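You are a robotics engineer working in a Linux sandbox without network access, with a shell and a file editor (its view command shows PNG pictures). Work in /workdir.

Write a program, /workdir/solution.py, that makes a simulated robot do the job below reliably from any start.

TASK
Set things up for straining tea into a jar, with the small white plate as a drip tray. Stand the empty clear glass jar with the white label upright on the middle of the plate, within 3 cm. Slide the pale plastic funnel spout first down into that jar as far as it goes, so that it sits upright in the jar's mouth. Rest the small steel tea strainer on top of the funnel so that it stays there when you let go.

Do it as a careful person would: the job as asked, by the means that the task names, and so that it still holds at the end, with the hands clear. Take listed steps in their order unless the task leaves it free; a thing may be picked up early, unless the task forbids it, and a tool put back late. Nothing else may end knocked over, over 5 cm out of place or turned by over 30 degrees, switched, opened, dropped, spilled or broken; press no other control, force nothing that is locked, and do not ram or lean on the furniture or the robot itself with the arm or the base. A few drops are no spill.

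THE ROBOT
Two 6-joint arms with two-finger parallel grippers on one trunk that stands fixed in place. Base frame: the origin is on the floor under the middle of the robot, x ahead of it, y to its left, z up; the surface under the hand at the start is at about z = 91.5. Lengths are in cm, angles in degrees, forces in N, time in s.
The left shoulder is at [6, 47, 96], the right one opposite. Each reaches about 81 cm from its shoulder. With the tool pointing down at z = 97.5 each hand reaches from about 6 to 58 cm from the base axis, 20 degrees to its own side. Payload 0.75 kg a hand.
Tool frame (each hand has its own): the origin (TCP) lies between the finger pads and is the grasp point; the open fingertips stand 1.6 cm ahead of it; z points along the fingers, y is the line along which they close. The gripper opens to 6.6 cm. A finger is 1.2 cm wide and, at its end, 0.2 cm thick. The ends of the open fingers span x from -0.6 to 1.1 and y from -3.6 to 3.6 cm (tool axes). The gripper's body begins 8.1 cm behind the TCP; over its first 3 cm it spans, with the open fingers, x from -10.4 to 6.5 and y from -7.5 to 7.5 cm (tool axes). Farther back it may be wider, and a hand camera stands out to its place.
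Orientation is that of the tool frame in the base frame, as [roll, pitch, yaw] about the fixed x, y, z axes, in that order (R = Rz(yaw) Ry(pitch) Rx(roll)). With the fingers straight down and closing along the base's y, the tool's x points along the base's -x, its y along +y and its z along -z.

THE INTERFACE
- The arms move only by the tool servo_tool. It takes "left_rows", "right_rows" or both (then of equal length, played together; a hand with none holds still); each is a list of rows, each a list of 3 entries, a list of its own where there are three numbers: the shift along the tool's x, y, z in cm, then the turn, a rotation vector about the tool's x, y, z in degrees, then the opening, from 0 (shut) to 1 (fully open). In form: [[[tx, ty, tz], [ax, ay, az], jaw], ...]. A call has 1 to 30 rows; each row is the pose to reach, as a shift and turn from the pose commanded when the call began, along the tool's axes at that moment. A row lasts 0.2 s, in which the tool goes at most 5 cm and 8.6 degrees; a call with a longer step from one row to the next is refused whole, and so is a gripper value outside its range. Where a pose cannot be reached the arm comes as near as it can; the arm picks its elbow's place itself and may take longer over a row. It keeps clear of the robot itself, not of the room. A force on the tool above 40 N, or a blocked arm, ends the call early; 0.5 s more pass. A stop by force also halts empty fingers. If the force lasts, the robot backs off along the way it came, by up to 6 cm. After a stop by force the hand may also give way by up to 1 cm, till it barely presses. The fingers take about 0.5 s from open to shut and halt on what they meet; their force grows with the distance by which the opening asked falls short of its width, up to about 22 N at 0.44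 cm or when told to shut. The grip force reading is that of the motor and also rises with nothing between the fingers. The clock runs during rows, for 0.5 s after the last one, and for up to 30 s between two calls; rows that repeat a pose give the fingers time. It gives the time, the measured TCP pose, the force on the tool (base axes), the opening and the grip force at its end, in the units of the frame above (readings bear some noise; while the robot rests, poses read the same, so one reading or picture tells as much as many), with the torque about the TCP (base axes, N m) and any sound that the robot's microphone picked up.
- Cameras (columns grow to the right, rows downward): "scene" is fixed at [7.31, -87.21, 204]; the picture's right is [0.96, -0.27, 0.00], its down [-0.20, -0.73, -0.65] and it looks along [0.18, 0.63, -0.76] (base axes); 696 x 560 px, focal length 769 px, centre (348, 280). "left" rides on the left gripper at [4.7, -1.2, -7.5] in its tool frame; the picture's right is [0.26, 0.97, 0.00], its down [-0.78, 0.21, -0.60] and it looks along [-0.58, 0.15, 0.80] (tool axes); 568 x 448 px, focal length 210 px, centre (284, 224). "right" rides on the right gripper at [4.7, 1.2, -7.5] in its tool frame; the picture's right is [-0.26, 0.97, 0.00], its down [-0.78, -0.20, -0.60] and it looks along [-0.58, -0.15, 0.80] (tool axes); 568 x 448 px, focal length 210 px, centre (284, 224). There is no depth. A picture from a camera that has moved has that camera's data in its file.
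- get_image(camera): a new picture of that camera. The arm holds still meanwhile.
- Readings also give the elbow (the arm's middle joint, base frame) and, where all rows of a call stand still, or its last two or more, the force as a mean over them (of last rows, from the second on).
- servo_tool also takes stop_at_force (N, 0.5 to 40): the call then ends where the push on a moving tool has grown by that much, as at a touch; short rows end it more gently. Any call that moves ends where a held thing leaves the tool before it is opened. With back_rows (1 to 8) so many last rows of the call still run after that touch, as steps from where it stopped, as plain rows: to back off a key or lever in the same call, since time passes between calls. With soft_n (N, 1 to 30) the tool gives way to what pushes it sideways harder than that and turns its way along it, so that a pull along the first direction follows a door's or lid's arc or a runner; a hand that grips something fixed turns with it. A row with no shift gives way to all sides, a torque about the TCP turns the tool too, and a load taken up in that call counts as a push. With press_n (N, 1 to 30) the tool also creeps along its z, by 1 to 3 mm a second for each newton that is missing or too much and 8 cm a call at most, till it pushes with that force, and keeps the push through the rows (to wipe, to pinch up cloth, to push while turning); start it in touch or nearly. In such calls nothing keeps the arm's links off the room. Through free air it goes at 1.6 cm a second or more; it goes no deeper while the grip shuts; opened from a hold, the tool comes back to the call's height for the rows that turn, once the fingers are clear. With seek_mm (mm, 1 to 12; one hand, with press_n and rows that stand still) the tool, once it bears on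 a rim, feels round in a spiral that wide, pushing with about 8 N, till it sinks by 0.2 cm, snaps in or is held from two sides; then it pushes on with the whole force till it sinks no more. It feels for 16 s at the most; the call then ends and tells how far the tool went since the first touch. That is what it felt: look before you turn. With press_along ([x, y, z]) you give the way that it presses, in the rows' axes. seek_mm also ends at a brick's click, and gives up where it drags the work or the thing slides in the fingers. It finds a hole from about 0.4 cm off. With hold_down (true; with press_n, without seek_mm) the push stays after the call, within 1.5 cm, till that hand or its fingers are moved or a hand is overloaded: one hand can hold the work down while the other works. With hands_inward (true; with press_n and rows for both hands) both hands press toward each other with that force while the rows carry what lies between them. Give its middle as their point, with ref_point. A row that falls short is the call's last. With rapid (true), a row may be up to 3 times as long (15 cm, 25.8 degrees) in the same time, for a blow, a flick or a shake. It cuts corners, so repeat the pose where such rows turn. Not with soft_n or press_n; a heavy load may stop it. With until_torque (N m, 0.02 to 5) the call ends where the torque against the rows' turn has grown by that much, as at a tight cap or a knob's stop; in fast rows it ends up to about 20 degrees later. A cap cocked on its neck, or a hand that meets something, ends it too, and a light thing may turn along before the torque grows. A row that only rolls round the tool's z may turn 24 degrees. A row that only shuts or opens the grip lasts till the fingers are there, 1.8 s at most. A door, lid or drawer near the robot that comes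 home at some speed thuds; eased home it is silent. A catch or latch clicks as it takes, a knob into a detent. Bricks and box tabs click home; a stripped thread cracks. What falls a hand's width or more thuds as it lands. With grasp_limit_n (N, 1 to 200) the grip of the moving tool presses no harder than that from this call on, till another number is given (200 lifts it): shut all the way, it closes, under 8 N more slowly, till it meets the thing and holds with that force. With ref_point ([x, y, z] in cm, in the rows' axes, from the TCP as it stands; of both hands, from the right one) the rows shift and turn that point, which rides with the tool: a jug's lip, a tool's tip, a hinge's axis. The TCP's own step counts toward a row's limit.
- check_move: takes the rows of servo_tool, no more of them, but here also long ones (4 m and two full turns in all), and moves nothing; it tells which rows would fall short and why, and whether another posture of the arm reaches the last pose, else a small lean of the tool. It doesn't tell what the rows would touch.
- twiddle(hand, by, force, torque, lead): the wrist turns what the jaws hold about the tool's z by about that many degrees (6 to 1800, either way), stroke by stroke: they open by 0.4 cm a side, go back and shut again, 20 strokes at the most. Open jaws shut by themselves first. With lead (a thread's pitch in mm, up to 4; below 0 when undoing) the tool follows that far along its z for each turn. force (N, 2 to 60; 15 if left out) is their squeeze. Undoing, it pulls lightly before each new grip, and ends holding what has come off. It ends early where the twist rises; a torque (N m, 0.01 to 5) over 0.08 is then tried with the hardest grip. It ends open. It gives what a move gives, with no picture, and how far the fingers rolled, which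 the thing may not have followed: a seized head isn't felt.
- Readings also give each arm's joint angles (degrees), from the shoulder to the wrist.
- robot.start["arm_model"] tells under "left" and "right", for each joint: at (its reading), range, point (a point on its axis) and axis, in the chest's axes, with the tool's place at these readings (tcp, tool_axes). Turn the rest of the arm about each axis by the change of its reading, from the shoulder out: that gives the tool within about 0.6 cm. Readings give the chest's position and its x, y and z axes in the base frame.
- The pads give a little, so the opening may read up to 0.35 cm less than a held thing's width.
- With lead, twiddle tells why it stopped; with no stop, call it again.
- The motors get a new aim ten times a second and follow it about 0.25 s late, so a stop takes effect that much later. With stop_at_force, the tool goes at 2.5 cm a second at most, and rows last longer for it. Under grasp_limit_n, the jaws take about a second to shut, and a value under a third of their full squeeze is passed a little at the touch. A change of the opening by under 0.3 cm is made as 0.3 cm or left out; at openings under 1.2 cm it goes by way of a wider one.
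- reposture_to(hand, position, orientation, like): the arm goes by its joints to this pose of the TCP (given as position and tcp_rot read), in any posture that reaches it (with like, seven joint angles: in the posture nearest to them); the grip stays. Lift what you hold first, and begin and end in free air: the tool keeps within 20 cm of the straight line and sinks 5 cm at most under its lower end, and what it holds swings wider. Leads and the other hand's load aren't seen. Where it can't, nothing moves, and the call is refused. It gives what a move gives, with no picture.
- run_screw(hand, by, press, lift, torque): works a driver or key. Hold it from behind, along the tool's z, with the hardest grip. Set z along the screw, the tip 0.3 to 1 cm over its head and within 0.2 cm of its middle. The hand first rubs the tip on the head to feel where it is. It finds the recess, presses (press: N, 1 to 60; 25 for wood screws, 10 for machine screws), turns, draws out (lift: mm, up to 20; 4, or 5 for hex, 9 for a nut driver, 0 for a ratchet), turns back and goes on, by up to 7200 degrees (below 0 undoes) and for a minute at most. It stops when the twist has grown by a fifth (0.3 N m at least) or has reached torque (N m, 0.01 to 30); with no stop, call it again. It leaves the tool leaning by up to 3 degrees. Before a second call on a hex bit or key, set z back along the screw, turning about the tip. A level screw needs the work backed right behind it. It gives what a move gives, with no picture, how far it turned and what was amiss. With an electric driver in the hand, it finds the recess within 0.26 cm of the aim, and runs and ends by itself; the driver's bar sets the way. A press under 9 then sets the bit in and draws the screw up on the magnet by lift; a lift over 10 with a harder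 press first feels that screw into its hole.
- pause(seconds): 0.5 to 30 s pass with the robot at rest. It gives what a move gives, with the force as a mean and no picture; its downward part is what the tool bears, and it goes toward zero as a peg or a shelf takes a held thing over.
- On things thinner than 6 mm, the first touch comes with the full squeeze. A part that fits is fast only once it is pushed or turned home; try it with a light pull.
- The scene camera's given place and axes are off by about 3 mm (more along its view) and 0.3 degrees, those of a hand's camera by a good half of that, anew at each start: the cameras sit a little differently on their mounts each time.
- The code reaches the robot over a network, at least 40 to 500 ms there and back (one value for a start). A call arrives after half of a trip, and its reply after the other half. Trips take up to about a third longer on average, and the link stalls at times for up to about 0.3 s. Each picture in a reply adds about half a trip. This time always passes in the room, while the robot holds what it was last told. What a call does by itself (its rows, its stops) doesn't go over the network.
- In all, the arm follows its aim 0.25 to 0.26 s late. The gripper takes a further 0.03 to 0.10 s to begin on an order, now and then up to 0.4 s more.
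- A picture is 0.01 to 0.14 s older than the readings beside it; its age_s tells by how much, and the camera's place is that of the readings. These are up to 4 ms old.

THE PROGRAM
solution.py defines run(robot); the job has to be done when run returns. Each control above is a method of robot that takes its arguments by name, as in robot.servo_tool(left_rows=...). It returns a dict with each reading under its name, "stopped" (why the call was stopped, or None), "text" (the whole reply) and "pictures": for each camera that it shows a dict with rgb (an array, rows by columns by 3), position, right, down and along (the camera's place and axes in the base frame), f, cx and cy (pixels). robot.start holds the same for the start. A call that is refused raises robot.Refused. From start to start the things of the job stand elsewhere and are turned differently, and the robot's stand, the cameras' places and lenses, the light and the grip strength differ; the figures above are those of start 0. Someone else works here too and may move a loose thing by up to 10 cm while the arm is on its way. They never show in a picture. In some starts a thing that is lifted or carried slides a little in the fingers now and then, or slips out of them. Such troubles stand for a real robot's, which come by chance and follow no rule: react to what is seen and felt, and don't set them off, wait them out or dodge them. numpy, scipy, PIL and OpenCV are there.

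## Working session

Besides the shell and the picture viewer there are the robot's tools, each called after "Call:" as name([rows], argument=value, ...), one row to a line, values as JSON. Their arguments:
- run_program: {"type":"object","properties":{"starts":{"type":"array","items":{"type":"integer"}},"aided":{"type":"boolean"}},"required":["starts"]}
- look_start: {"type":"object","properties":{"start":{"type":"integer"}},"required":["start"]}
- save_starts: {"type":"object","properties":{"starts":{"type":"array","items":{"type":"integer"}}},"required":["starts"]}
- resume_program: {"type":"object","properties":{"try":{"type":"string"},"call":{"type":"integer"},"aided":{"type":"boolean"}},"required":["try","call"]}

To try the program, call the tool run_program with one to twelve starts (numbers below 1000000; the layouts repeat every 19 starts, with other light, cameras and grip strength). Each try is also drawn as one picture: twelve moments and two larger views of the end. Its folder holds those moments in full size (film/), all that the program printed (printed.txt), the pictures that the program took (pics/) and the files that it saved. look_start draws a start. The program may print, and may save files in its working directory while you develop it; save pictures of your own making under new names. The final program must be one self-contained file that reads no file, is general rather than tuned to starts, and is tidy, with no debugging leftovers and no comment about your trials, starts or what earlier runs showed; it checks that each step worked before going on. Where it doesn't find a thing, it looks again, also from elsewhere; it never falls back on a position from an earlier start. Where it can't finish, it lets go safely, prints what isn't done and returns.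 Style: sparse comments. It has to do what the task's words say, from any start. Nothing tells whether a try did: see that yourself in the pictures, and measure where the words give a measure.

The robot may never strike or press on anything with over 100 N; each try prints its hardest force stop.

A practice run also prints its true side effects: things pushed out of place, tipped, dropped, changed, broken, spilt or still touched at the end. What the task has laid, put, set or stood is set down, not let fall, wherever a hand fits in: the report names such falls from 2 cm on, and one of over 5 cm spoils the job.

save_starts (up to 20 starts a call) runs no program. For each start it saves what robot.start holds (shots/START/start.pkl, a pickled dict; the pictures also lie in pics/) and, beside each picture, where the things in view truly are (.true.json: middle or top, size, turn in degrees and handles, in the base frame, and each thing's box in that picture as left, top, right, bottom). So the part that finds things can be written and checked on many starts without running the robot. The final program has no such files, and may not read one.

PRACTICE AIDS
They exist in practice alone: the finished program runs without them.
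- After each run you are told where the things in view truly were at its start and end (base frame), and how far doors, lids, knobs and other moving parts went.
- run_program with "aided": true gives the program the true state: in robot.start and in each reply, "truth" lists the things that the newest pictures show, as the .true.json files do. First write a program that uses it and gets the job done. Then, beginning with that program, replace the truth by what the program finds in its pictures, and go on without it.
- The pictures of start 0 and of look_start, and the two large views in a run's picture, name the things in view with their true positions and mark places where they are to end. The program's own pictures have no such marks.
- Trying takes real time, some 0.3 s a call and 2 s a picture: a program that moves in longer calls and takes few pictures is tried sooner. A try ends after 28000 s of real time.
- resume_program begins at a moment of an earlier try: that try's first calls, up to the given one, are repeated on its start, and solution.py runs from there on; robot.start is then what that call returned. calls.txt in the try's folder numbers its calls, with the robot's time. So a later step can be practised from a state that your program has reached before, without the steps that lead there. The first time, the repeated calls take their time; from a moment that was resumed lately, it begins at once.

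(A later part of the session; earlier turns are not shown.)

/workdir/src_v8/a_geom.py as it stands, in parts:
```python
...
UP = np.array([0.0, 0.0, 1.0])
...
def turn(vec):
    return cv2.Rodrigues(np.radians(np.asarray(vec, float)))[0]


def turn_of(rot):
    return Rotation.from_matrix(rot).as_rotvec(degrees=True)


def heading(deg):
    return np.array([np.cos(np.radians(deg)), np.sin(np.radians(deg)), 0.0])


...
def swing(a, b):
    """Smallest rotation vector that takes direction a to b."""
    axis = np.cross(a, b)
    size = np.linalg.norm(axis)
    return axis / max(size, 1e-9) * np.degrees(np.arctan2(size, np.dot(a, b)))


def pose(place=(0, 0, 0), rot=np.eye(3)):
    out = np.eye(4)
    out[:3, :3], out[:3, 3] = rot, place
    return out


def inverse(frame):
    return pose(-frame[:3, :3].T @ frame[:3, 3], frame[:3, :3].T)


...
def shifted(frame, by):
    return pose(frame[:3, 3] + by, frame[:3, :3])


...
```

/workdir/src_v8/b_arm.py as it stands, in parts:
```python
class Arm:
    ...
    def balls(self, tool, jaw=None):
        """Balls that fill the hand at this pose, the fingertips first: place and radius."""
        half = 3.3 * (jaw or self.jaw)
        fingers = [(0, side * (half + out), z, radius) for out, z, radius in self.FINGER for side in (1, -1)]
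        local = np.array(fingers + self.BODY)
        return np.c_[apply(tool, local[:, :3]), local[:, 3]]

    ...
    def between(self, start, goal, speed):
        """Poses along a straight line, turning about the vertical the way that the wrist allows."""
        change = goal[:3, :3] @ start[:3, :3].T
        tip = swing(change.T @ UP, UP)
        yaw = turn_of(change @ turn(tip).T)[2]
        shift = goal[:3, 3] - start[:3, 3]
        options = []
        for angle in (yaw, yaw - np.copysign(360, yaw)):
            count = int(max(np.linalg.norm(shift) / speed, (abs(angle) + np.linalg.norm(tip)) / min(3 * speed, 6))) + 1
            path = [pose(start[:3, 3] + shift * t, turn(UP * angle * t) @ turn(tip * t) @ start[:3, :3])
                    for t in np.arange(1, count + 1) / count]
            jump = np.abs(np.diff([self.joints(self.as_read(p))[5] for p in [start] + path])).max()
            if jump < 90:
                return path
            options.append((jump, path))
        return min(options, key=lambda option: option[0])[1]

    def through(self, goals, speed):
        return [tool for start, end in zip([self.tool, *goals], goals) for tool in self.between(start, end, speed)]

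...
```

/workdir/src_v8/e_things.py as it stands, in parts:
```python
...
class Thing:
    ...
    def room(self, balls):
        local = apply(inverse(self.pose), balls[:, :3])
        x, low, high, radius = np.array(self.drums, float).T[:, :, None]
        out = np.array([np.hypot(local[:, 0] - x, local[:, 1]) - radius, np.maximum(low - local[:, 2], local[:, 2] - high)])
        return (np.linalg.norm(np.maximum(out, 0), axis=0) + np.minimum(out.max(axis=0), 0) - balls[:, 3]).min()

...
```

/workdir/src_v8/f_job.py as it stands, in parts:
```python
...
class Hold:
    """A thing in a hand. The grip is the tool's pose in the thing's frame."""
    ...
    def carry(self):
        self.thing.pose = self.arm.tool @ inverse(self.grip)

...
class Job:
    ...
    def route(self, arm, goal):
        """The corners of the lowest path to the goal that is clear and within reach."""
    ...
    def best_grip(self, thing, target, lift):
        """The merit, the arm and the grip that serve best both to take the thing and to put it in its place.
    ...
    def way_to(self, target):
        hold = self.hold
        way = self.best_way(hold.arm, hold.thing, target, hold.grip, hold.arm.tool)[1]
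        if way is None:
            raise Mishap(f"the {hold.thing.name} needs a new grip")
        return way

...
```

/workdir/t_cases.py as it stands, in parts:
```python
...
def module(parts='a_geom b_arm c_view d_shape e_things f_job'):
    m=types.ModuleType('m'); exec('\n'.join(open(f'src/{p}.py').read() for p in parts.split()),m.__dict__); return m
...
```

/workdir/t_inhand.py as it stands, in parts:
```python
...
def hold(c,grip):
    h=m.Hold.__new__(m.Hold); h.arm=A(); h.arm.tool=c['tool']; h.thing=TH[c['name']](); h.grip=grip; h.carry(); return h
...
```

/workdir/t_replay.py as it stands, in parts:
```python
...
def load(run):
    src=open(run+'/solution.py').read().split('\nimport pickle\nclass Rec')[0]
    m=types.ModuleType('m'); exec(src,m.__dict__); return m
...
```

View /workdir/pics/m.png

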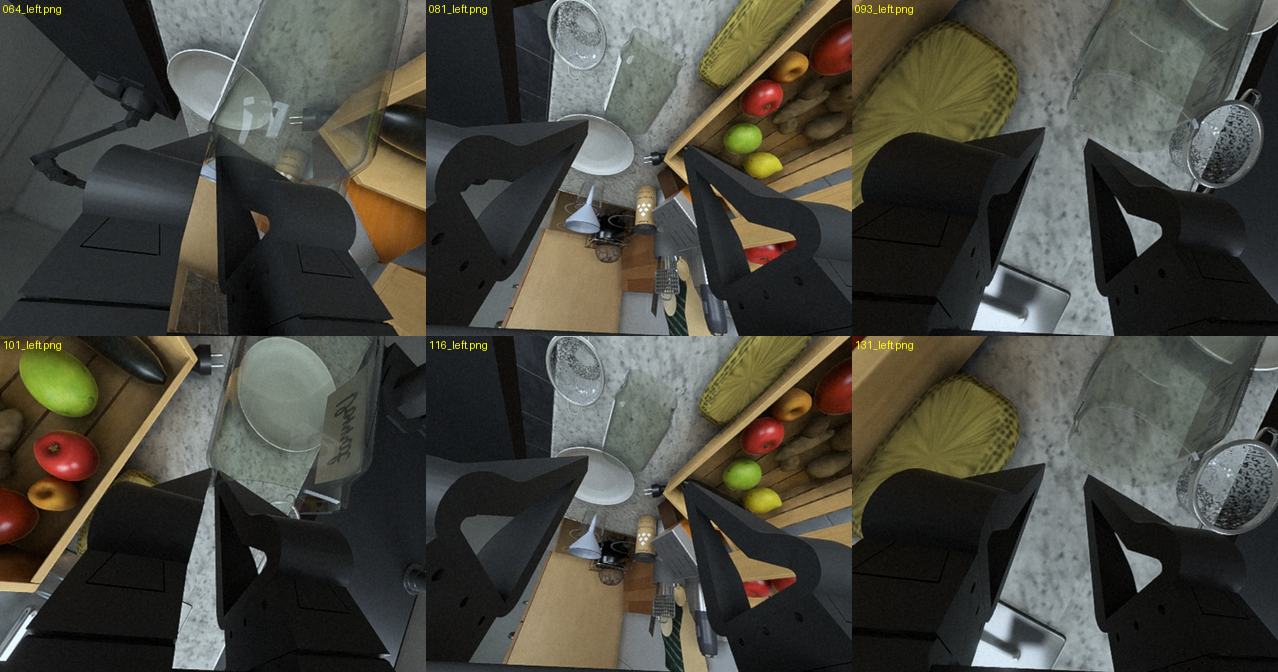

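```bash
cd /workdir; cat > t_lying.py <<'E'
from t_cases import *
import time
m=module(); globals().update({k:v for k,v in m.__dict__.items() if not k.startswith('__')})
class R: start=pickle.load(open('runs/050_start143/log.pkl','rb'))[0][2]
def job(plate):
    j=Job(R); j.plate.pose=pose([*plate,91]); j.funnel.pose=pose([plate[0]+5,plate[1]-18,105.8]); j.tumbler.pose=pose([plate[0]+5,plate[1]-18,91])
    j.strainer.pose=pose([plate[0]-7,plate[1]+21,94.7],turn(UP*-85)@turn([0,-14.5,0])); j.front,j.back=plate[0]-10,plate[0]+18.2; return j
def trial(plate,mid,mouth):
    j=job(plate); th=j.jar; th.pose=th.home=pose(np.r_[mid,95.15]-5.7*heading(mouth),turn(UP*mouth)@turn([0,90,0]))
    lift=th.lift(None); mer,arm,grip=j.best_grip(th,j.plate,lift)
    if arm is None: return '   .    '
    arm.read=arm.base=th.pose@grip; j.hold=Hold(arm,th,lift); arm.read=shifted(arm.read,UP*lift); j.hold.carry()
    path=arm.through(j.route(arm,j.way_to(j.plate)[0]@grip),1.3)
    sl=min(map(arm.slack,path)); rm=min(j.room(th.balls(t@inverse(grip)),th) for t in path)
    return f'{arm.side[0]}{sl:4.0f}/{rm:2.0f}'
for plate in ((41,-10),(41,0),(36,5),(46,0)):
    for off in ((5,19),(4,14)):
        print(plate,off,' '.join(trial(plate,np.add(plate,off),h) for h in range(0,360,30)),flush=True)
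E
OMP_NUM_THREADS=1 python3 t_lying.py
python3 - <<'E'
p='src/b_arm.py'; s=open(p).read()
def rep(a,b):
    global s
    assert s.count(a)==1,a
    s=s.replace(a,b)
rep('''        """Poses along a straight line, turning about the vertical the way that the wrist allows."""
        change = goal[:3, :3] @ start[:3, :3].T
        tip = swing(change.T @ UP, UP)
        yaw = turn_of(change @ turn(tip).T)[2]
''','''        """Poses along a straight line, turning the way that the wrist allows: about the vertical, or the fingers to tip far."""
        change = goal[:3, :3] @ start[:3, :3].T
        axis = UP if change[2, 2] > 0.5 else goal[:3, 2]
        tip = swing(change.T @ axis, axis)
        yaw = turn_of(change @ turn(tip).T) @ axis
''')
rep("turn(UP * angle * t) @ turn(tip * t)","turn(axis * angle * t) @ turn(tip * t)")
open(p,'w').write(s)
E
echo; OMP_NUM_THREADS=1 python3 t_lying.py
```

```text
(41, -10) (5, 19)    .        .        .     l  -0/ 3 l  -2/-0 l  -1/-0 l  -1/ 2 r   0/ 2 r  -0/ 2    .        .        .    
(41, -10) (4, 14)    .        .        .     l  -0/ 2 l  -3/ 1 l  -2/ 1 l  -1/ 2 r   0/ 2 r  -0/ 2 r  -0/ 3    .        .    
(41, 0) (5, 19)    .        .        .     l   0/ 3 l  -0/ 3 l  -0/ 2 l   0/ 2 l   0/ 3 l   1/ 3    .        .        .    
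(41, 0) (4, 14)    .        .        .     l   0/ 3 l   0/ 3 l  -1/ 2 l   0/ 3 l   0/ 3    .        .        .        .    
(36, 5) (5, 19)    .        .        .     l   1/ 3 l   1/ 3 l   0/ 3 l   1/ 3 l   1/ 3 l   3/ 3 l   1/ 3    .        .    
(36, 5) (4, 14)    .        .        .     l   1/ 3 l   0/ 3 l   0/ 3 l   1/ 3 l   1/ 3 l   1/ 3    .        .        .    
(46, 0) (5, 19)    .        .        .     l   0/ 3 l  -0/ 3 l  -2/ 2 l  -0/ 2 l  -0/ 3    .        .        .        .    
(46, 0) (4, 14)    .        .        .     l  -0/ 3 l  -0/ 2 l  -1/ 2 l  -0/ 3 l  -0/ 3    .        .        .        .    

(41, -10) (5, 19)    .        .        .     l   1/ 3 l   2/ 3 l  -1/ 3 l  -0/ 3 r  -0/ 2 r   0/ 2    .        .        .    
(41, -10) (4, 14)    .        .        .     l   1/ 3 l   2/ 3 l  -0/ 3 l   0/ 3 r   0/ 2 r   0/ 2 r  -0/ 3    .        .    
(41, 0) (5, 19)    .        .        .     l   2/ 3 l   3/ 3 l   1/ 3 l   0/ 3 l   0/ 3 l   1/ 3    .        .        .    
(41, 0) (4, 14)    .        .        .     l   2/ 3 l   2/ 3 l   0/ 2 l   1/ 3 l   1/ 3    .        .        .        .    
(36, 5) (5, 19)    .        .        .     l   1/ 3 l   1/ 3 l   0/ 3 l   1/ 3 l   0/ 3 l   2/ 3 l   1/ 3    .        .    
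(36, 5) (4, 14)    .        .        .     l   1/ 3 l   1/ 3 l   0/ 3 l   0/ 3 l   1/ 3 l   1/ 3    .        .        .    
(46, 0) (5, 19)    .        .        .     l   2/ 3 l   2/ 3 l  -1/ 2 l  -0/ 3 l   0/ 3    .        .        .        .    
(46, 0) (4, 14)    .        .        .     l   2/ 3 l   2/ 3 l  -0/ 2 l   1/ 3 l   0/ 3    .        .        .        .    
```

```bash
cd /workdir && ls && wc -l src/*.py && cat mk.sh && cat src/f_job.py
```

```text
__pycache__
build.py
cases
crops.py
dev.py
fdata.pkl
final_v1.py
final_v2.py
final_v3.py
final_v4.py
final_v5.py
mk.sh
mont.py
pics
pnp.py
runs
shots
solution.py
src
src_v1
src_v2
src_v3
src_v4
src_v5
src_v6
src_v7
src_v8
start0
summ.py
t_a.py
t_b.py
t_b2.py
t_basket.py
t_calls.py
t_carry.py
t_cases.py
t_f143.py
t_fd.py
t_fdata.py
t_fe.py
t_fe2.py
t_fe3.py
t_fe4.py
t_feas.py
t_feas2.py
t_feas3.py
t_few.py
t_fin.py
t_find.py
t_fit.py
t_fric.py
t_fz.py
t_gap.py
t_gripf.py
t_inhand.py
t_inhand2.py
t_inhand3.py
t_level.py
t_lying.py
t_mask.py
t_mem.py
t_own.py
t_par.py
t_pic.py
t_plan.py
t_plate.py
t_reg.py
t_rep.py
t_replay.py
t_rim.py
t_ring.py
t_sag.py
t_search.py
t_search2.py
t_shape.py
t_shape2.py
t_show.py
t_slip.py
t_sum.py
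t_tr.py
t_track.py
t_wide.py
   86 src/a_geom.py
  148 src/b_arm.py
  151 src/c_view.py
  169 src/d_shape.py
  185 src/e_things.py
  502 src/f_job.py
  139 src/x_aided.py
  173 src/x_aided2.py
   31 src/x_collect.py
   38 src/x_drop.py
   33 src/x_head.py
   28 src/x_jt.py
   58 src/x_log.py
   15 src/x_probe.py
   29 src/x_rec.py
   10 src/x_resume.py
 1795 total
#!/bin/bash
# mk.sh dev|drop|final
cd /workdir
P="a_geom b_arm c_view d_shape e_things f_job"
case $1 in final) ;; dev) P="$P x_rec x_log";; drop) P="$P x_rec x_log x_drop";; esac
python3 build.py $P
python3 -c "import solution"; wc -l solution.py


class Mishap(Exception):
    """A step went wrong and may be tried again."""


class Hold:
    """A thing in a hand. The grip is the tool's pose in the thing's frame."""

    def __init__(self, arm, thing, lift):
        self.arm, self.thing, self.lift, self.trail = arm, thing, lift, []
        self.origin, self.taken_at = thing.pose, arm.tool
        self.note()

    def note(self):
        self.grip = inverse(self.thing.pose) @ self.arm.tool

    def carry(self):
        self.thing.pose = self.arm.tool @ inverse(self.grip)

    @property
    def firm(self):
        return self.arm.opening > self.thing.widths[0]


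class Eyes:
    """Takes pictures, all in the scene camera's frame, and finds things in them."""

    def __init__(self, robot, arms, plate):
        self.robot, self.arms, self.plate = robot, arms, plate
        self.reference = grain(self.scene())[0]

    def scene(self):
        view = View(self.robot.get_image(camera="scene")["pictures"]["scene"])
        for arm in self.arms:
            view.hide_balls(arm.bulk())
        return view

    def hand(self, arm):
        view = View(self.robot.get_image(camera=arm.side)["pictures"][arm.side], arm.read[:3, 3], arm.error)
        view.hide_fingers(arm.side, arm.opening)
        view.sure = locate_camera(view, self.reference, arm.doubt) >= 16
        if view.sure:
            arm.error, arm.checked = view.change, arm.read
        view.correct(arm.error)
        return view

    def hover(self, thing, frames, rest):
        """How far the thing would float over the counter or the plate, for each pose."""
        marks = np.c_[thing.shape.rings[::3, :3], np.ones(len(thing.shape.rings[::3]))].T
        x, y, z = np.moveaxis(frames[:, :3] @ marks, 1, 0)
        if thing is not self.plate and self.plate.pose is not None:
            z = z - np.interp(np.hypot(x - self.plate.pose[0, 3], y - self.plate.pose[1, 3]), (6, 10, 10.1), (PLATE_FLOOR, 2, 0))
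        return z.min(axis=1) - (rest[2] @ marks).min()

    def search(self, thing, views, reach, least=0.4):
        """Looks for the thing within reach of where it was. True if one place stands out."""
        fallen = thing is not self.plate and thing.upset
        near, found = np.array([40, 0]) if thing.pose is None else thing.pose[:2, 3], []
        for rest, headings in thing.rests if fallen else thing.rests[:1]:
            frames = scatter(rest, headings, near, reach)
            frames[:, 2, 3] -= np.concatenate([self.hover(thing, part, rest) for part in np.array_split(frames, 40)])
            for frame, score in peaks(thing.shape, views, frames, (7, 7, 10, 0.5, 0.5, 0.5) if fallen else thing.doubt):
                oddness = [abs(self.hover(thing, frame[None], rest)[0]) / 0.6, np.linalg.norm(swing(frame[2, :3], rest[2, :3])) / 18]
                found.append((frame, score / (1 + (np.maximum(oddness, 1) ** 2 - 1).sum() / 3)))
        if thing.pose is not None:
            freedom = (10, 10, 10, 1, 1, 1) if thing.lost else np.maximum(thing.freedom, (2, 2, 0, 0, 0, 0.3))
            frame, score = refine(thing.shape, views, thing.pose, freedom, hold=0.005)
            found.append((frame, score * (1 if thing.lost else 1.15)))
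        best, score = max(found, key=lambda one: one[1])
        middle = np.r_[thing.shape.middle, 1]
        rival = max([other for frame, other in found if np.linalg.norm((frame - best) @ middle) > 5], default=0)
        if score < least or score < 1.3 * rival:
            return False
        thing.found(best)
        return True

    def follow(self, thing, views, freedom, least):
        """Corrects the thing's pose by a little. False if the views do not show it there."""
        frame, score = refine(thing.shape, views, thing.pose, freedom, hold=0.004)
        if score >= least:
            thing.pose = frame
        return score >= least

    def in_hand(self, hold, views):
        """Finds how a held thing lies, which may have slid or swung between the fingers. One view can mistake it for its mirror image."""
        hold.carry()
        thing, about, rng, count = hold.thing, hold.grip[:3, 3], np.random.default_rng(0), 6000
        frame, score = refine(thing.shape, views, thing.pose, (4, 4, 4, 0.5, 0.5, 0.4), about=about, hold=0.004)
        swings = rng.uniform(-1, 1, (count, 1)) * rng.choice([20, 70, 180], (count, 1)) * hold.arm.tool[:3, 1]
        slips = np.c_[swings, rng.uniform(-1.5, 0, (count, 1)) * UP] + rng.normal(size=(count, 6)) * [7, 7, 7, 0.4, 0.4, 0.4]
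        needed = max(1.2 * score + 0.08, 0.18)
        for slipped, better in summits(thing.shape, views, spread(thing.pose, slips, about), (5, 5, 5, 0.4, 0.4, 0.4), 3, about, 0.004):
            hangs = COUNTER - 1.5 < thing.lowest(slipped) < thing.lowest(thing.pose) + 1
            if (hangs or len(views) > 1) and better > max(needed, score):
                frame, score = slipped, better
        if score > 0.1:
            thing.pose = frame
            hold.note()
        return score > 0.1


class Job:
    def __init__(self, robot):
        self.robot = robot
        self.arms = self.left, self.right = Arm(robot, "left"), Arm(robot, "right")
        self.things = self.plate, self.jar, self.funnel, self.strainer = Plate(), Jar(), Funnel(), Strainer()
        self.tumbler, self.front, self.back = Tumbler(), 31.0, 52.0
        self.hold, self.eyes, self.tried, self.way_out = None, None, [], -UP

    def other(self, arm):
        return self.left if arm is self.right else self.right

    def across(self, arm, tool):
        """Whether the hand is then on the other arm's side of the plate."""
        return (self.plate.pose - tool)[1, 3] * np.sign(arm.shoulder[1]) > 6

    def room(self, balls, but=None):
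        """Clearance from the counter, the things, and whatever stands behind them."""
        x, _, z, radius = balls.T
        gaps = [(z - radius - COUNTER).min(), (np.maximum(self.back - x, z - COUNTER - 22) - radius).min()]
        known = [thing for thing in (*self.things, self.tumbler) if thing is not but and thing.pose is not None]
        return min(gaps + [thing.room(balls) for thing in known])

    def move(self, arm, *goals, **options):
        if arm.slack(goals[-1]) < -2:
            raise Mishap(f"the {arm.side} arm cannot reach that far")
        done = arm.go(*goals, **options)
        if self.hold:
            self.hold.arm.sense(arm.reply)
            self.hold.carry()
            if not self.hold.firm:
                raise Mishap(f"the {self.hold.thing.name} slipped")
        if arm.reply["stopped"]:
            raise Mishap(arm.reply["stopped"].split(";")[0])
        if not done and np.linalg.norm((arm.tool - goals[-1])[:3, 3]) > 1.5:
            raise Mishap(f"the {arm.side} arm fell short")

    def route(self, arm, goal):
        """The corners of the lowest path to the goal that is clear and within reach."""
        def room(tool):
            if self.hold and self.hold.arm is arm:
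                return self.room(np.vstack([arm.balls(tool), self.hold.thing.balls(tool @ inverse(self.hold.grip))]), self.hold.thing)
            return self.room(arm.balls(tool))

        def raised(tool, level):
            tool = shifted(tool, UP * max(level - tool[2, 3], 0))
            for _ in range(8):
                if arm.slack(tool) < 0.5 and np.linalg.norm(arm.to_wrist(tool)) > 40:
                    tool = shifted(tool, -heading(bearing(arm.to_wrist(tool))))
            return tool

        def merit(route):
            path = arm.through(route, 2)
            return min(min(map(room, path)) - needed, 2 * min(map(arm.slack, path)), 0)

        needed = min(2.5, room(arm.tool) - 0.3, room(goal) - 0.3)
        top, line = max(arm.tool[2, 3], goal[2, 3]), arm.between(arm.tool, goal, 2)
        corners = arm.tool, line[len(line) // 3], line[2 * len(line) // 3], goal
        routes = [[goal]] + [[raised(tool, top + extra) for tool in corners] + [goal] for extra in (0, 3, 6, 10, 14)]
        return max(routes, key=merit)

    def travel(self, arm, goal, speed=3.5, within=None):
        if within or not alike(arm.tool, goal, 1.5):
            self.move(arm, *self.route(arm, goal), speed=speed, within=within)

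    def park(self, arm):
        side = np.sign(arm.shoulder[1])
        self.travel(arm, pose([18, 60 * side, 110], tool_rot(50 * side)), speed=4.5)

    def watch(self, arm, place, around=0, lean=5, far=19, avoid=()):
        """Points the open hand, and so its camera, at a place. It keeps clear of the other hand at the poses to avoid."""
        def merit(option):
            cost, tool = option
            gaps = [1 + clearance(arm.balls(tool), self.other(arm).balls(there)) for there in avoid]
            return min(arm.slack(tool), 1) + min(self.room(arm.balls(tool)), 3, *gaps) - cost

        towards = bearing(place - arm.shoulder) + around
        options = [(0.02 * more + 0.01 * back, backed(pose(place, tool_rot(towards, lean + more)), far + back))
                   for more, back in product(range(0, 50, 5), (0, 4, 8, 14))]
        self.travel(arm, max(options, key=merit)[1])

    def watch_stack(self, arm, height=7, avoid=()):
        self.watch(arm, np.r_[self.plate.pose[:2, 3], COUNTER + height], lean=47 - height, far=22, avoid=avoid)

    def survey(self, things):
        """Looks over the whole counter with all cameras, and again from elsewhere for what is missing."""
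        for around, far in ((15, 19), (-20, 26)):
            views, middle = [], np.array([36, 0, COUNTER + 6]) if self.plate.pose is None else apply(self.plate.pose, [0, 0, 6])
            for arm in self.arms:
                self.park(self.other(arm))
                side = np.sign(arm.shoulder[1])
                for x, y in ((-7, 29), (-2, 18), (-5, 6)):
                    self.watch(arm, middle + [x, y * side, 0], around * side, 10, far)
                    views.append(self.eyes.hand(arm))
            self.park(self.right)
            views = [view for view in views if view.sure] + [self.eyes.scene()]
            things = [thing for thing in things if not self.eyes.search(thing, views, 99)]
            if not things:
                return
        raise Mishap(f"the {things[0].name} is nowhere to be seen")

    def find(self, thing):
        """Looks for the thing near where it was, then everywhere."""
        place, views = apply(thing.pose, thing.shape.middle), []
        if thing.lost:
            place[2] = COUNTER + 5
        arm = min(self.arms, key=lambda arm: np.linalg.norm(place - arm.shoulder))
        self.park(self.other(arm))
        for around in (-30, 25):
            self.watch(arm, place, around)
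            views.append(self.eyes.hand(arm))
            if (len(views) > 1 or not thing.upset) and self.eyes.search(thing, views + [self.eyes.scene()], 16, least=0.5):
                return
        thing.lost = True
        self.survey([thing])

    def best_way(self, arm, thing, target, grip, start):
        """The merit and the poses of the best way to the thing's place, for a hand that starts at this pose."""
        def merit(cost, poses):
            turning = np.linalg.norm(turn_of(poses[0][:3, :3] @ grip[:3, :3] @ start[:3, :3].T))
            return min(2, *(arm.slack(frame @ grip) for frame in poses)) - cost - 0.005 * turning

        options = [(merit(cost, poses), poses) for cost, poses in thing.ways(target.top, arm)
                   if arm.slack(poses[-1] @ grip) > -0.5 and (poses[-1] @ grip)[2, 2] < -0.4]
        return max(options, key=lambda option: option[0], default=(-9, None))

    def best_grip(self, thing, target, lift):
        """The merit, the arm and the grip that serve best both to take the thing and to put it in its place.

        The strainer may also be taken just to be laid down better.
        """
        options = []
        for arm, (cost, grip) in product(self.arms, thing.grips()):
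            tool, near = thing.pose @ grip, thing.over(grip, 4)
            slack = min(*map(arm.slack, (tool, near, shifted(tool, UP * lift))), 2)
            room = min(self.room(arm.balls(each, thing.jaw)[2:], thing) for each in (tool, near))
            if slack > 0 and room > 0:
                options.append((slack + min(room, 2) - cost - 0.5 * sum(alike(tool, old, 1) for old in self.tried), arm, grip))
        best = -np.inf, None, None
        for merit, arm, grip in sorted(options, key=lambda option: -option[0]):
            if merit + 2 > best[0]:
                onward, way = self.best_way(arm, thing, target, grip, thing.pose @ grip)
                if (way or thing is self.strainer) and merit + onward > best[0]:
                    best = merit + onward, arm, grip
        return best

    def confirm(self, arm, thing, grip):
        """Checks from close by that the thing is still there, and makes its pose fit this hand's view."""
        was, view = thing.pose, self.eyes.hand(arm)
        self.eyes.search(thing, [view, self.eyes.scene()], 12, least=0.5 if thing.upset else 0.25)
        moved = np.linalg.norm((thing.pose - was) @ grip[:, 3]) > 1.5
        if moved or not self.eyes.follow(thing, [view], thing.freedom * [0, 0, 0, 1, 1, 1], 0.08):
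            thing.lost = True
            raise Mishap(f"the {thing.name} is not where it was")

    def take(self, thing, target, lift):
        _, arm, grip = self.best_grip(thing, target, lift)
        if arm is None:
            raise Mishap(f"the {thing.name} is out of reach")
        self.tried.append(thing.pose @ grip)
        self.park(self.other(arm))
        self.travel(arm, arm.short_of(thing.over(grip, 4), 5))
        self.confirm(arm, thing, grip)
        arm.jaw, self.way_out = thing.jaw, thing.way_out(grip)
        for _ in range(3):
            self.move(arm, thing.over(grip, 4.2), speed=2, within=0.3)
            self.confirm(arm, thing, grip)
            if np.linalg.norm((arm.tool - thing.over(grip, 4.2))[:3, 3]) < 0.8:
                break
        goal = thing.pose @ grip
        self.move(arm, thing.over(grip, 3.2), goal, speed=1, touching=True)
        if np.linalg.norm((arm.tool - goal)[:3, 3]) > 1.2:
            raise Mishap(f"the fingers met the {thing.name} too soon")
        arm.base = arm.read
        self.move(arm, goal, speed=1, within=0.25)
        if arm.push > arm.FRICTION:
            self.move(arm, shifted(arm.tool, UP * arm.push / 30), speed=1)
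        arm.grip(0)
        if arm.reply["stopped"] or not thing.widths[0] < arm.opening < thing.widths[1]:
            raise Mishap(f"the fingers missed the {thing.name}")
        self.hold = Hold(arm, thing, lift)

    def lift(self):
        """Raises the held thing, and by more if it sags in the fingers."""
        hold, arm, missing = self.hold, self.hold.arm, self.hold.lift
        for _ in range(2):
            if missing > 0.8:
                self.move(arm, shifted(arm.tool, UP * missing), speed=1.2, within=0.6)
                self.eyes.in_hand(hold, [self.eyes.hand(arm)])
                missing = min(hold.thing.lowest(hold.origin) + hold.lift - hold.thing.lowest(hold.thing.pose), 3)

    def check_hold(self):
        """Looks at the held thing with all cameras, and gives their views."""
        hold = self.hold
        own, other, scene = self.eyes.hand(hold.arm), self.eyes.hand(self.other(hold.arm)), self.eyes.scene()
        views = [own, other, scene] if other.sure else [own, scene]
        if not self.eyes.in_hand(hold, views):
            raise Mishap(f"the {hold.thing.name} cannot be made out in the fingers")
        return views

    def way_to(self, target):
        hold = self.hold
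        way = self.best_way(hold.arm, hold.thing, target, hold.grip, hold.arm.tool)[1]
        if way is None:
            raise Mishap(f"the {hold.thing.name} needs a new grip")
        return way

    def come_near(self, target):
        """Carries the held thing as far as it cannot yet swing into the target."""
        def beside(tool):
            points = hold.thing.balls(tool @ inverse(hold.grip))[:, :2]
            return np.linalg.norm(points - target.pose[:2, 3], axis=1).min() > 6

        hold, arm = self.hold, self.hold.arm
        path = list(takewhile(beside, arm.through(self.route(arm, self.way_to(target)[0] @ hold.grip), 1.3)))
        if path:
            self.move(arm, *path, speed=1.4)

    def come_over(self, target):
        """Brings the held thing to the start of its way. False if it or the target has moved meanwhile."""
        was, goal = target.pose, self.way_to(target)[0]
        self.travel(self.hold.arm, goal @ self.hold.grip, speed=1.3, within=0.3)
        views = self.check_hold()
        if not self.eyes.follow(target, views, target.freedom, 0.25) and not self.eyes.search(target, views, 14):
            raise Mishap(f"the {target.name} is not where it was")
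        return apart(target.pose, was) < 1.5 and self.hold.thing.shape.gap(self.hold.thing.pose, goal) < 2

    def enter(self, target):
        """Follows the way up to its last stage. False if the thing has shifted in the fingers."""
        hold, way = self.hold, self.way_to(target)[:-1]
        if len(way) == 1:
            return True
        hold.trail = [frame @ hold.grip for frame in way]
        self.move(hold.arm, *hold.trail, speed=0.9, within=0.25)
        self.eyes.follow(target, self.check_hold(), target.freedom, 0.25)
        return hold.thing.shape.gap(hold.thing.pose, way[-1]) < 3.3

    def back_out(self):
        hold = self.hold
        above, hold.trail = [tool for tool in hold.trail if tool[2, 3] > hold.arm.tool[2, 3] + 0.5], []
        if above:
            self.move(hold.arm, *above[::-1], speed=0.9)

    def put(self, target):
        """Takes the held thing to its place on the target, checking at each stage, and lets go."""
        hold, arm = self.hold, self.hold.arm
        self.come_near(target)
        if self.across(arm, arm.tool):
            self.check_hold()
            self.travel(arm, self.way_to(target)[0] @ hold.grip, speed=1.3)
        tools = [arm.tool] + [frame @ hold.grip for frame in self.way_to(target)]
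        self.watch_stack(self.other(arm), 12 if target is self.funnel else 7, tools)
        self.check_hold()
        for _ in range(5):
            if self.come_over(target) and self.enter(target):
                break
            self.back_out()
        else:
            raise Mishap(f"the {hold.thing.name} does not come over the {target.name}")
        near, down = (frame @ hold.grip for frame in self.way_to(target)[-2:])
        self.move(arm, near, down, speed=0.5, touching=True)
        if hold.thing is not self.jar and (arm.tool - down)[2, 3] > 0.2:
            arm.base = arm.read
            self.move(arm, down, speed=0.5)
        hold.thing.laid += 1
        self.release(arm)

    def release(self, arm):
        arm.grip(self.hold.thing.jaw if self.hold else max(arm.jaw, 0.5))
        self.hold = None
        arm.go(arm.short_of(arm.tool @ pose(4.5 * self.way_out), 1), speed=1.2)
        arm.jaw = 1

    def way_back(self, hold):
        """The tool's poses that set the held thing down again; the strainer so that one arm or the other can go on with it."""
        def merit(option):
            thing.pose, tools = option
            balls = thing.balls(shifted(thing.pose, UP * 1.5))
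            room = min(self.room(balls, thing), balls[:, 0].min() - self.front)
            prospect = np.clip(self.best_grip(thing, self.funnel, hold.lift)[0], -2, 3)
            return 3 * min(0.5, *map(hold.arm.slack, tools)) + min(room, 1) + 0.2 * prospect - 0.02 * apart(thing.pose, thing.home)

        thing = hold.thing
        if thing is not self.strainer:
            return [shifted(hold.origin @ hold.grip, UP * z) for z in (hold.lift, 0)]
        tools = max(thing.ways_down(hold.grip, (thing.home, hold.origin)), key=merit)[1]
        hold.carry()
        return [shifted(tools[0], UP * 2), *tools]

    def put_back(self, hold):
        for over, *down in (self.way_back(hold), [shifted(hold.taken_at, UP * hold.lift), hold.taken_at]):
            if hold.firm and min(map(hold.arm.slack, down)) > -1:
                with suppress(Mishap):
                    self.back_out()
                    if self.across(hold.arm, over):
                        self.park(self.other(hold.arm))
                    self.travel(hold.arm, over, speed=1.3, within=0.3)
                    self.move(hold.arm, *down, speed=0.6, touching=True)
                    return

    def let_go(self):
        """Frees the fingers without dropping anything."""
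        if self.hold:
            if self.hold.firm:
                self.put_back(self.hold)
            self.hold.thing.lost = True
        for arm in self.arms:
            if arm.jaw < 1:
                self.release(arm)

    def steps(self):
        """Each a thing, what it goes on, whether it is there, and the words for it if not."""
        def on(thing, target, off, height, margin):
            known = all(each.pose is not None and not each.lost for each in (thing, target))
            return known and apart(thing.pose, target.pose) < off and abs((thing.pose - target.pose)[2, 3] - height) < margin

        standing = on(self.jar, self.plate, 2.4, PLATE_FLOOR, 1.5) and tilt(self.jar.pose) < 9
        seated = on(self.funnel, self.jar, 1.5, JAR_HEIGHT + FUNNEL_SEAT, 1.2)
        resting = on(self.strainer, self.funnel, 2.5, 0, 2) and tilt(self.strainer.pose) < 25
        straight = seated and tilt(self.funnel.pose) < np.clip(3 + 1.5 * (self.funnel.laid + self.strainer.laid), 6, 10)
        return [(self.jar, self.plate, standing, "the jar does not stand on the middle of the plate"),
                (self.funnel, self.jar, straight or seated and resting, "the funnel does not sit upright in the jar"),
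                (self.strainer, self.funnel, resting and straight, "the strainer does not rest on the upright funnel")]

    def progress(self):
        """The number of steps that are done, in their order."""
        return [*(done for _, _, done, _ in self.steps()), False].index(False)

    def review(self):
        """Looks at the stack from both sides, and elsewhere for whatever is missing."""
        if self.progress():
            for arm in sorted(self.arms, key=lambda arm: not self.across(arm, arm.tool)):
                self.watch_stack(arm)
            views = [view for view in (*map(self.eyes.hand, self.arms), self.eyes.scene()) if view.sure]
            for thing in self.things[:self.progress() + 1]:
                thing.lost = not self.eyes.follow(thing, views, np.maximum(thing.doubt, (3, 3, 0, 0.4, 0.4, 0.3)), 0.25)
        for thing in self.things:
            if thing.lost:
                self.find(thing)

    def unload(self, thing, target):
        """Takes the thing off the target by the way it came: the funnel back to its tumbler, the strainer to the counter."""
        self.find(thing)
        self.take(thing, self.tumbler if thing is self.funnel else target, 6)
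        self.lift()
        hold, thing.pose = self.hold, thing.home
        hold.trail, hold.lift = [frame @ hold.grip for frame in self.way_to(target)], thing.lift(target.top)
        hold.origin = self.way_to(self.tumbler)[-1] if thing is self.funnel else thing.home
        self.let_go()

    def advance(self):
        """Does the first step that is not done, or takes off what is in the way of that."""
        step = self.progress()
        (thing, target), *later = [each[:2] for each in self.steps()[step:]]
        self.find(thing)
        if self.progress() != step:
            return
        loads = list(takewhile(lambda pair: pair[1].bears(pair[0]), later))
        if loads:
            self.unload(*loads[-1])
        else:
            self.take(thing, target, thing.lift(target.top))
            self.lift()
            self.put(target)

    def work(self):
        for arm in self.arms:
            self.park(arm)
        self.eyes = Eyes(self.robot, self.arms, self.plate)
        self.eyes.search(self.plate, [self.eyes.scene()], 99, least=0.25)
        self.survey(self.things)
        self.tumbler.pose = pose(np.r_[self.funnel.pose[:2, 3], COUNTER])
        self.front, self.back = self.plate.pose[0, 3] - 10, max(thing.pose[0, 3] for thing in self.things) + 11
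        troubles = []
        for _ in range(30):
            try:
                self.review()
                if self.progress() == 3:
                    return
                self.advance()
            except Mishap as mishap:
                troubles.append(str(mishap))
                if troubles.count(str(mishap)) > 8:
                    raise
                print(f"Trying again: {mishap}.")
                self.let_go()


def run(robot):
    job = Job(robot)
    try:
        job.work()
    except (Mishap, robot.Refused) as trouble:
        print(f"Stopping: {trouble}.")
    with suppress(Mishap, robot.Refused):
        job.let_go()
        for arm in job.arms:
            job.park(arm)
    for _, _, done, words in job.steps():
        if not done:
            print(f"Not done: {words}.")
```

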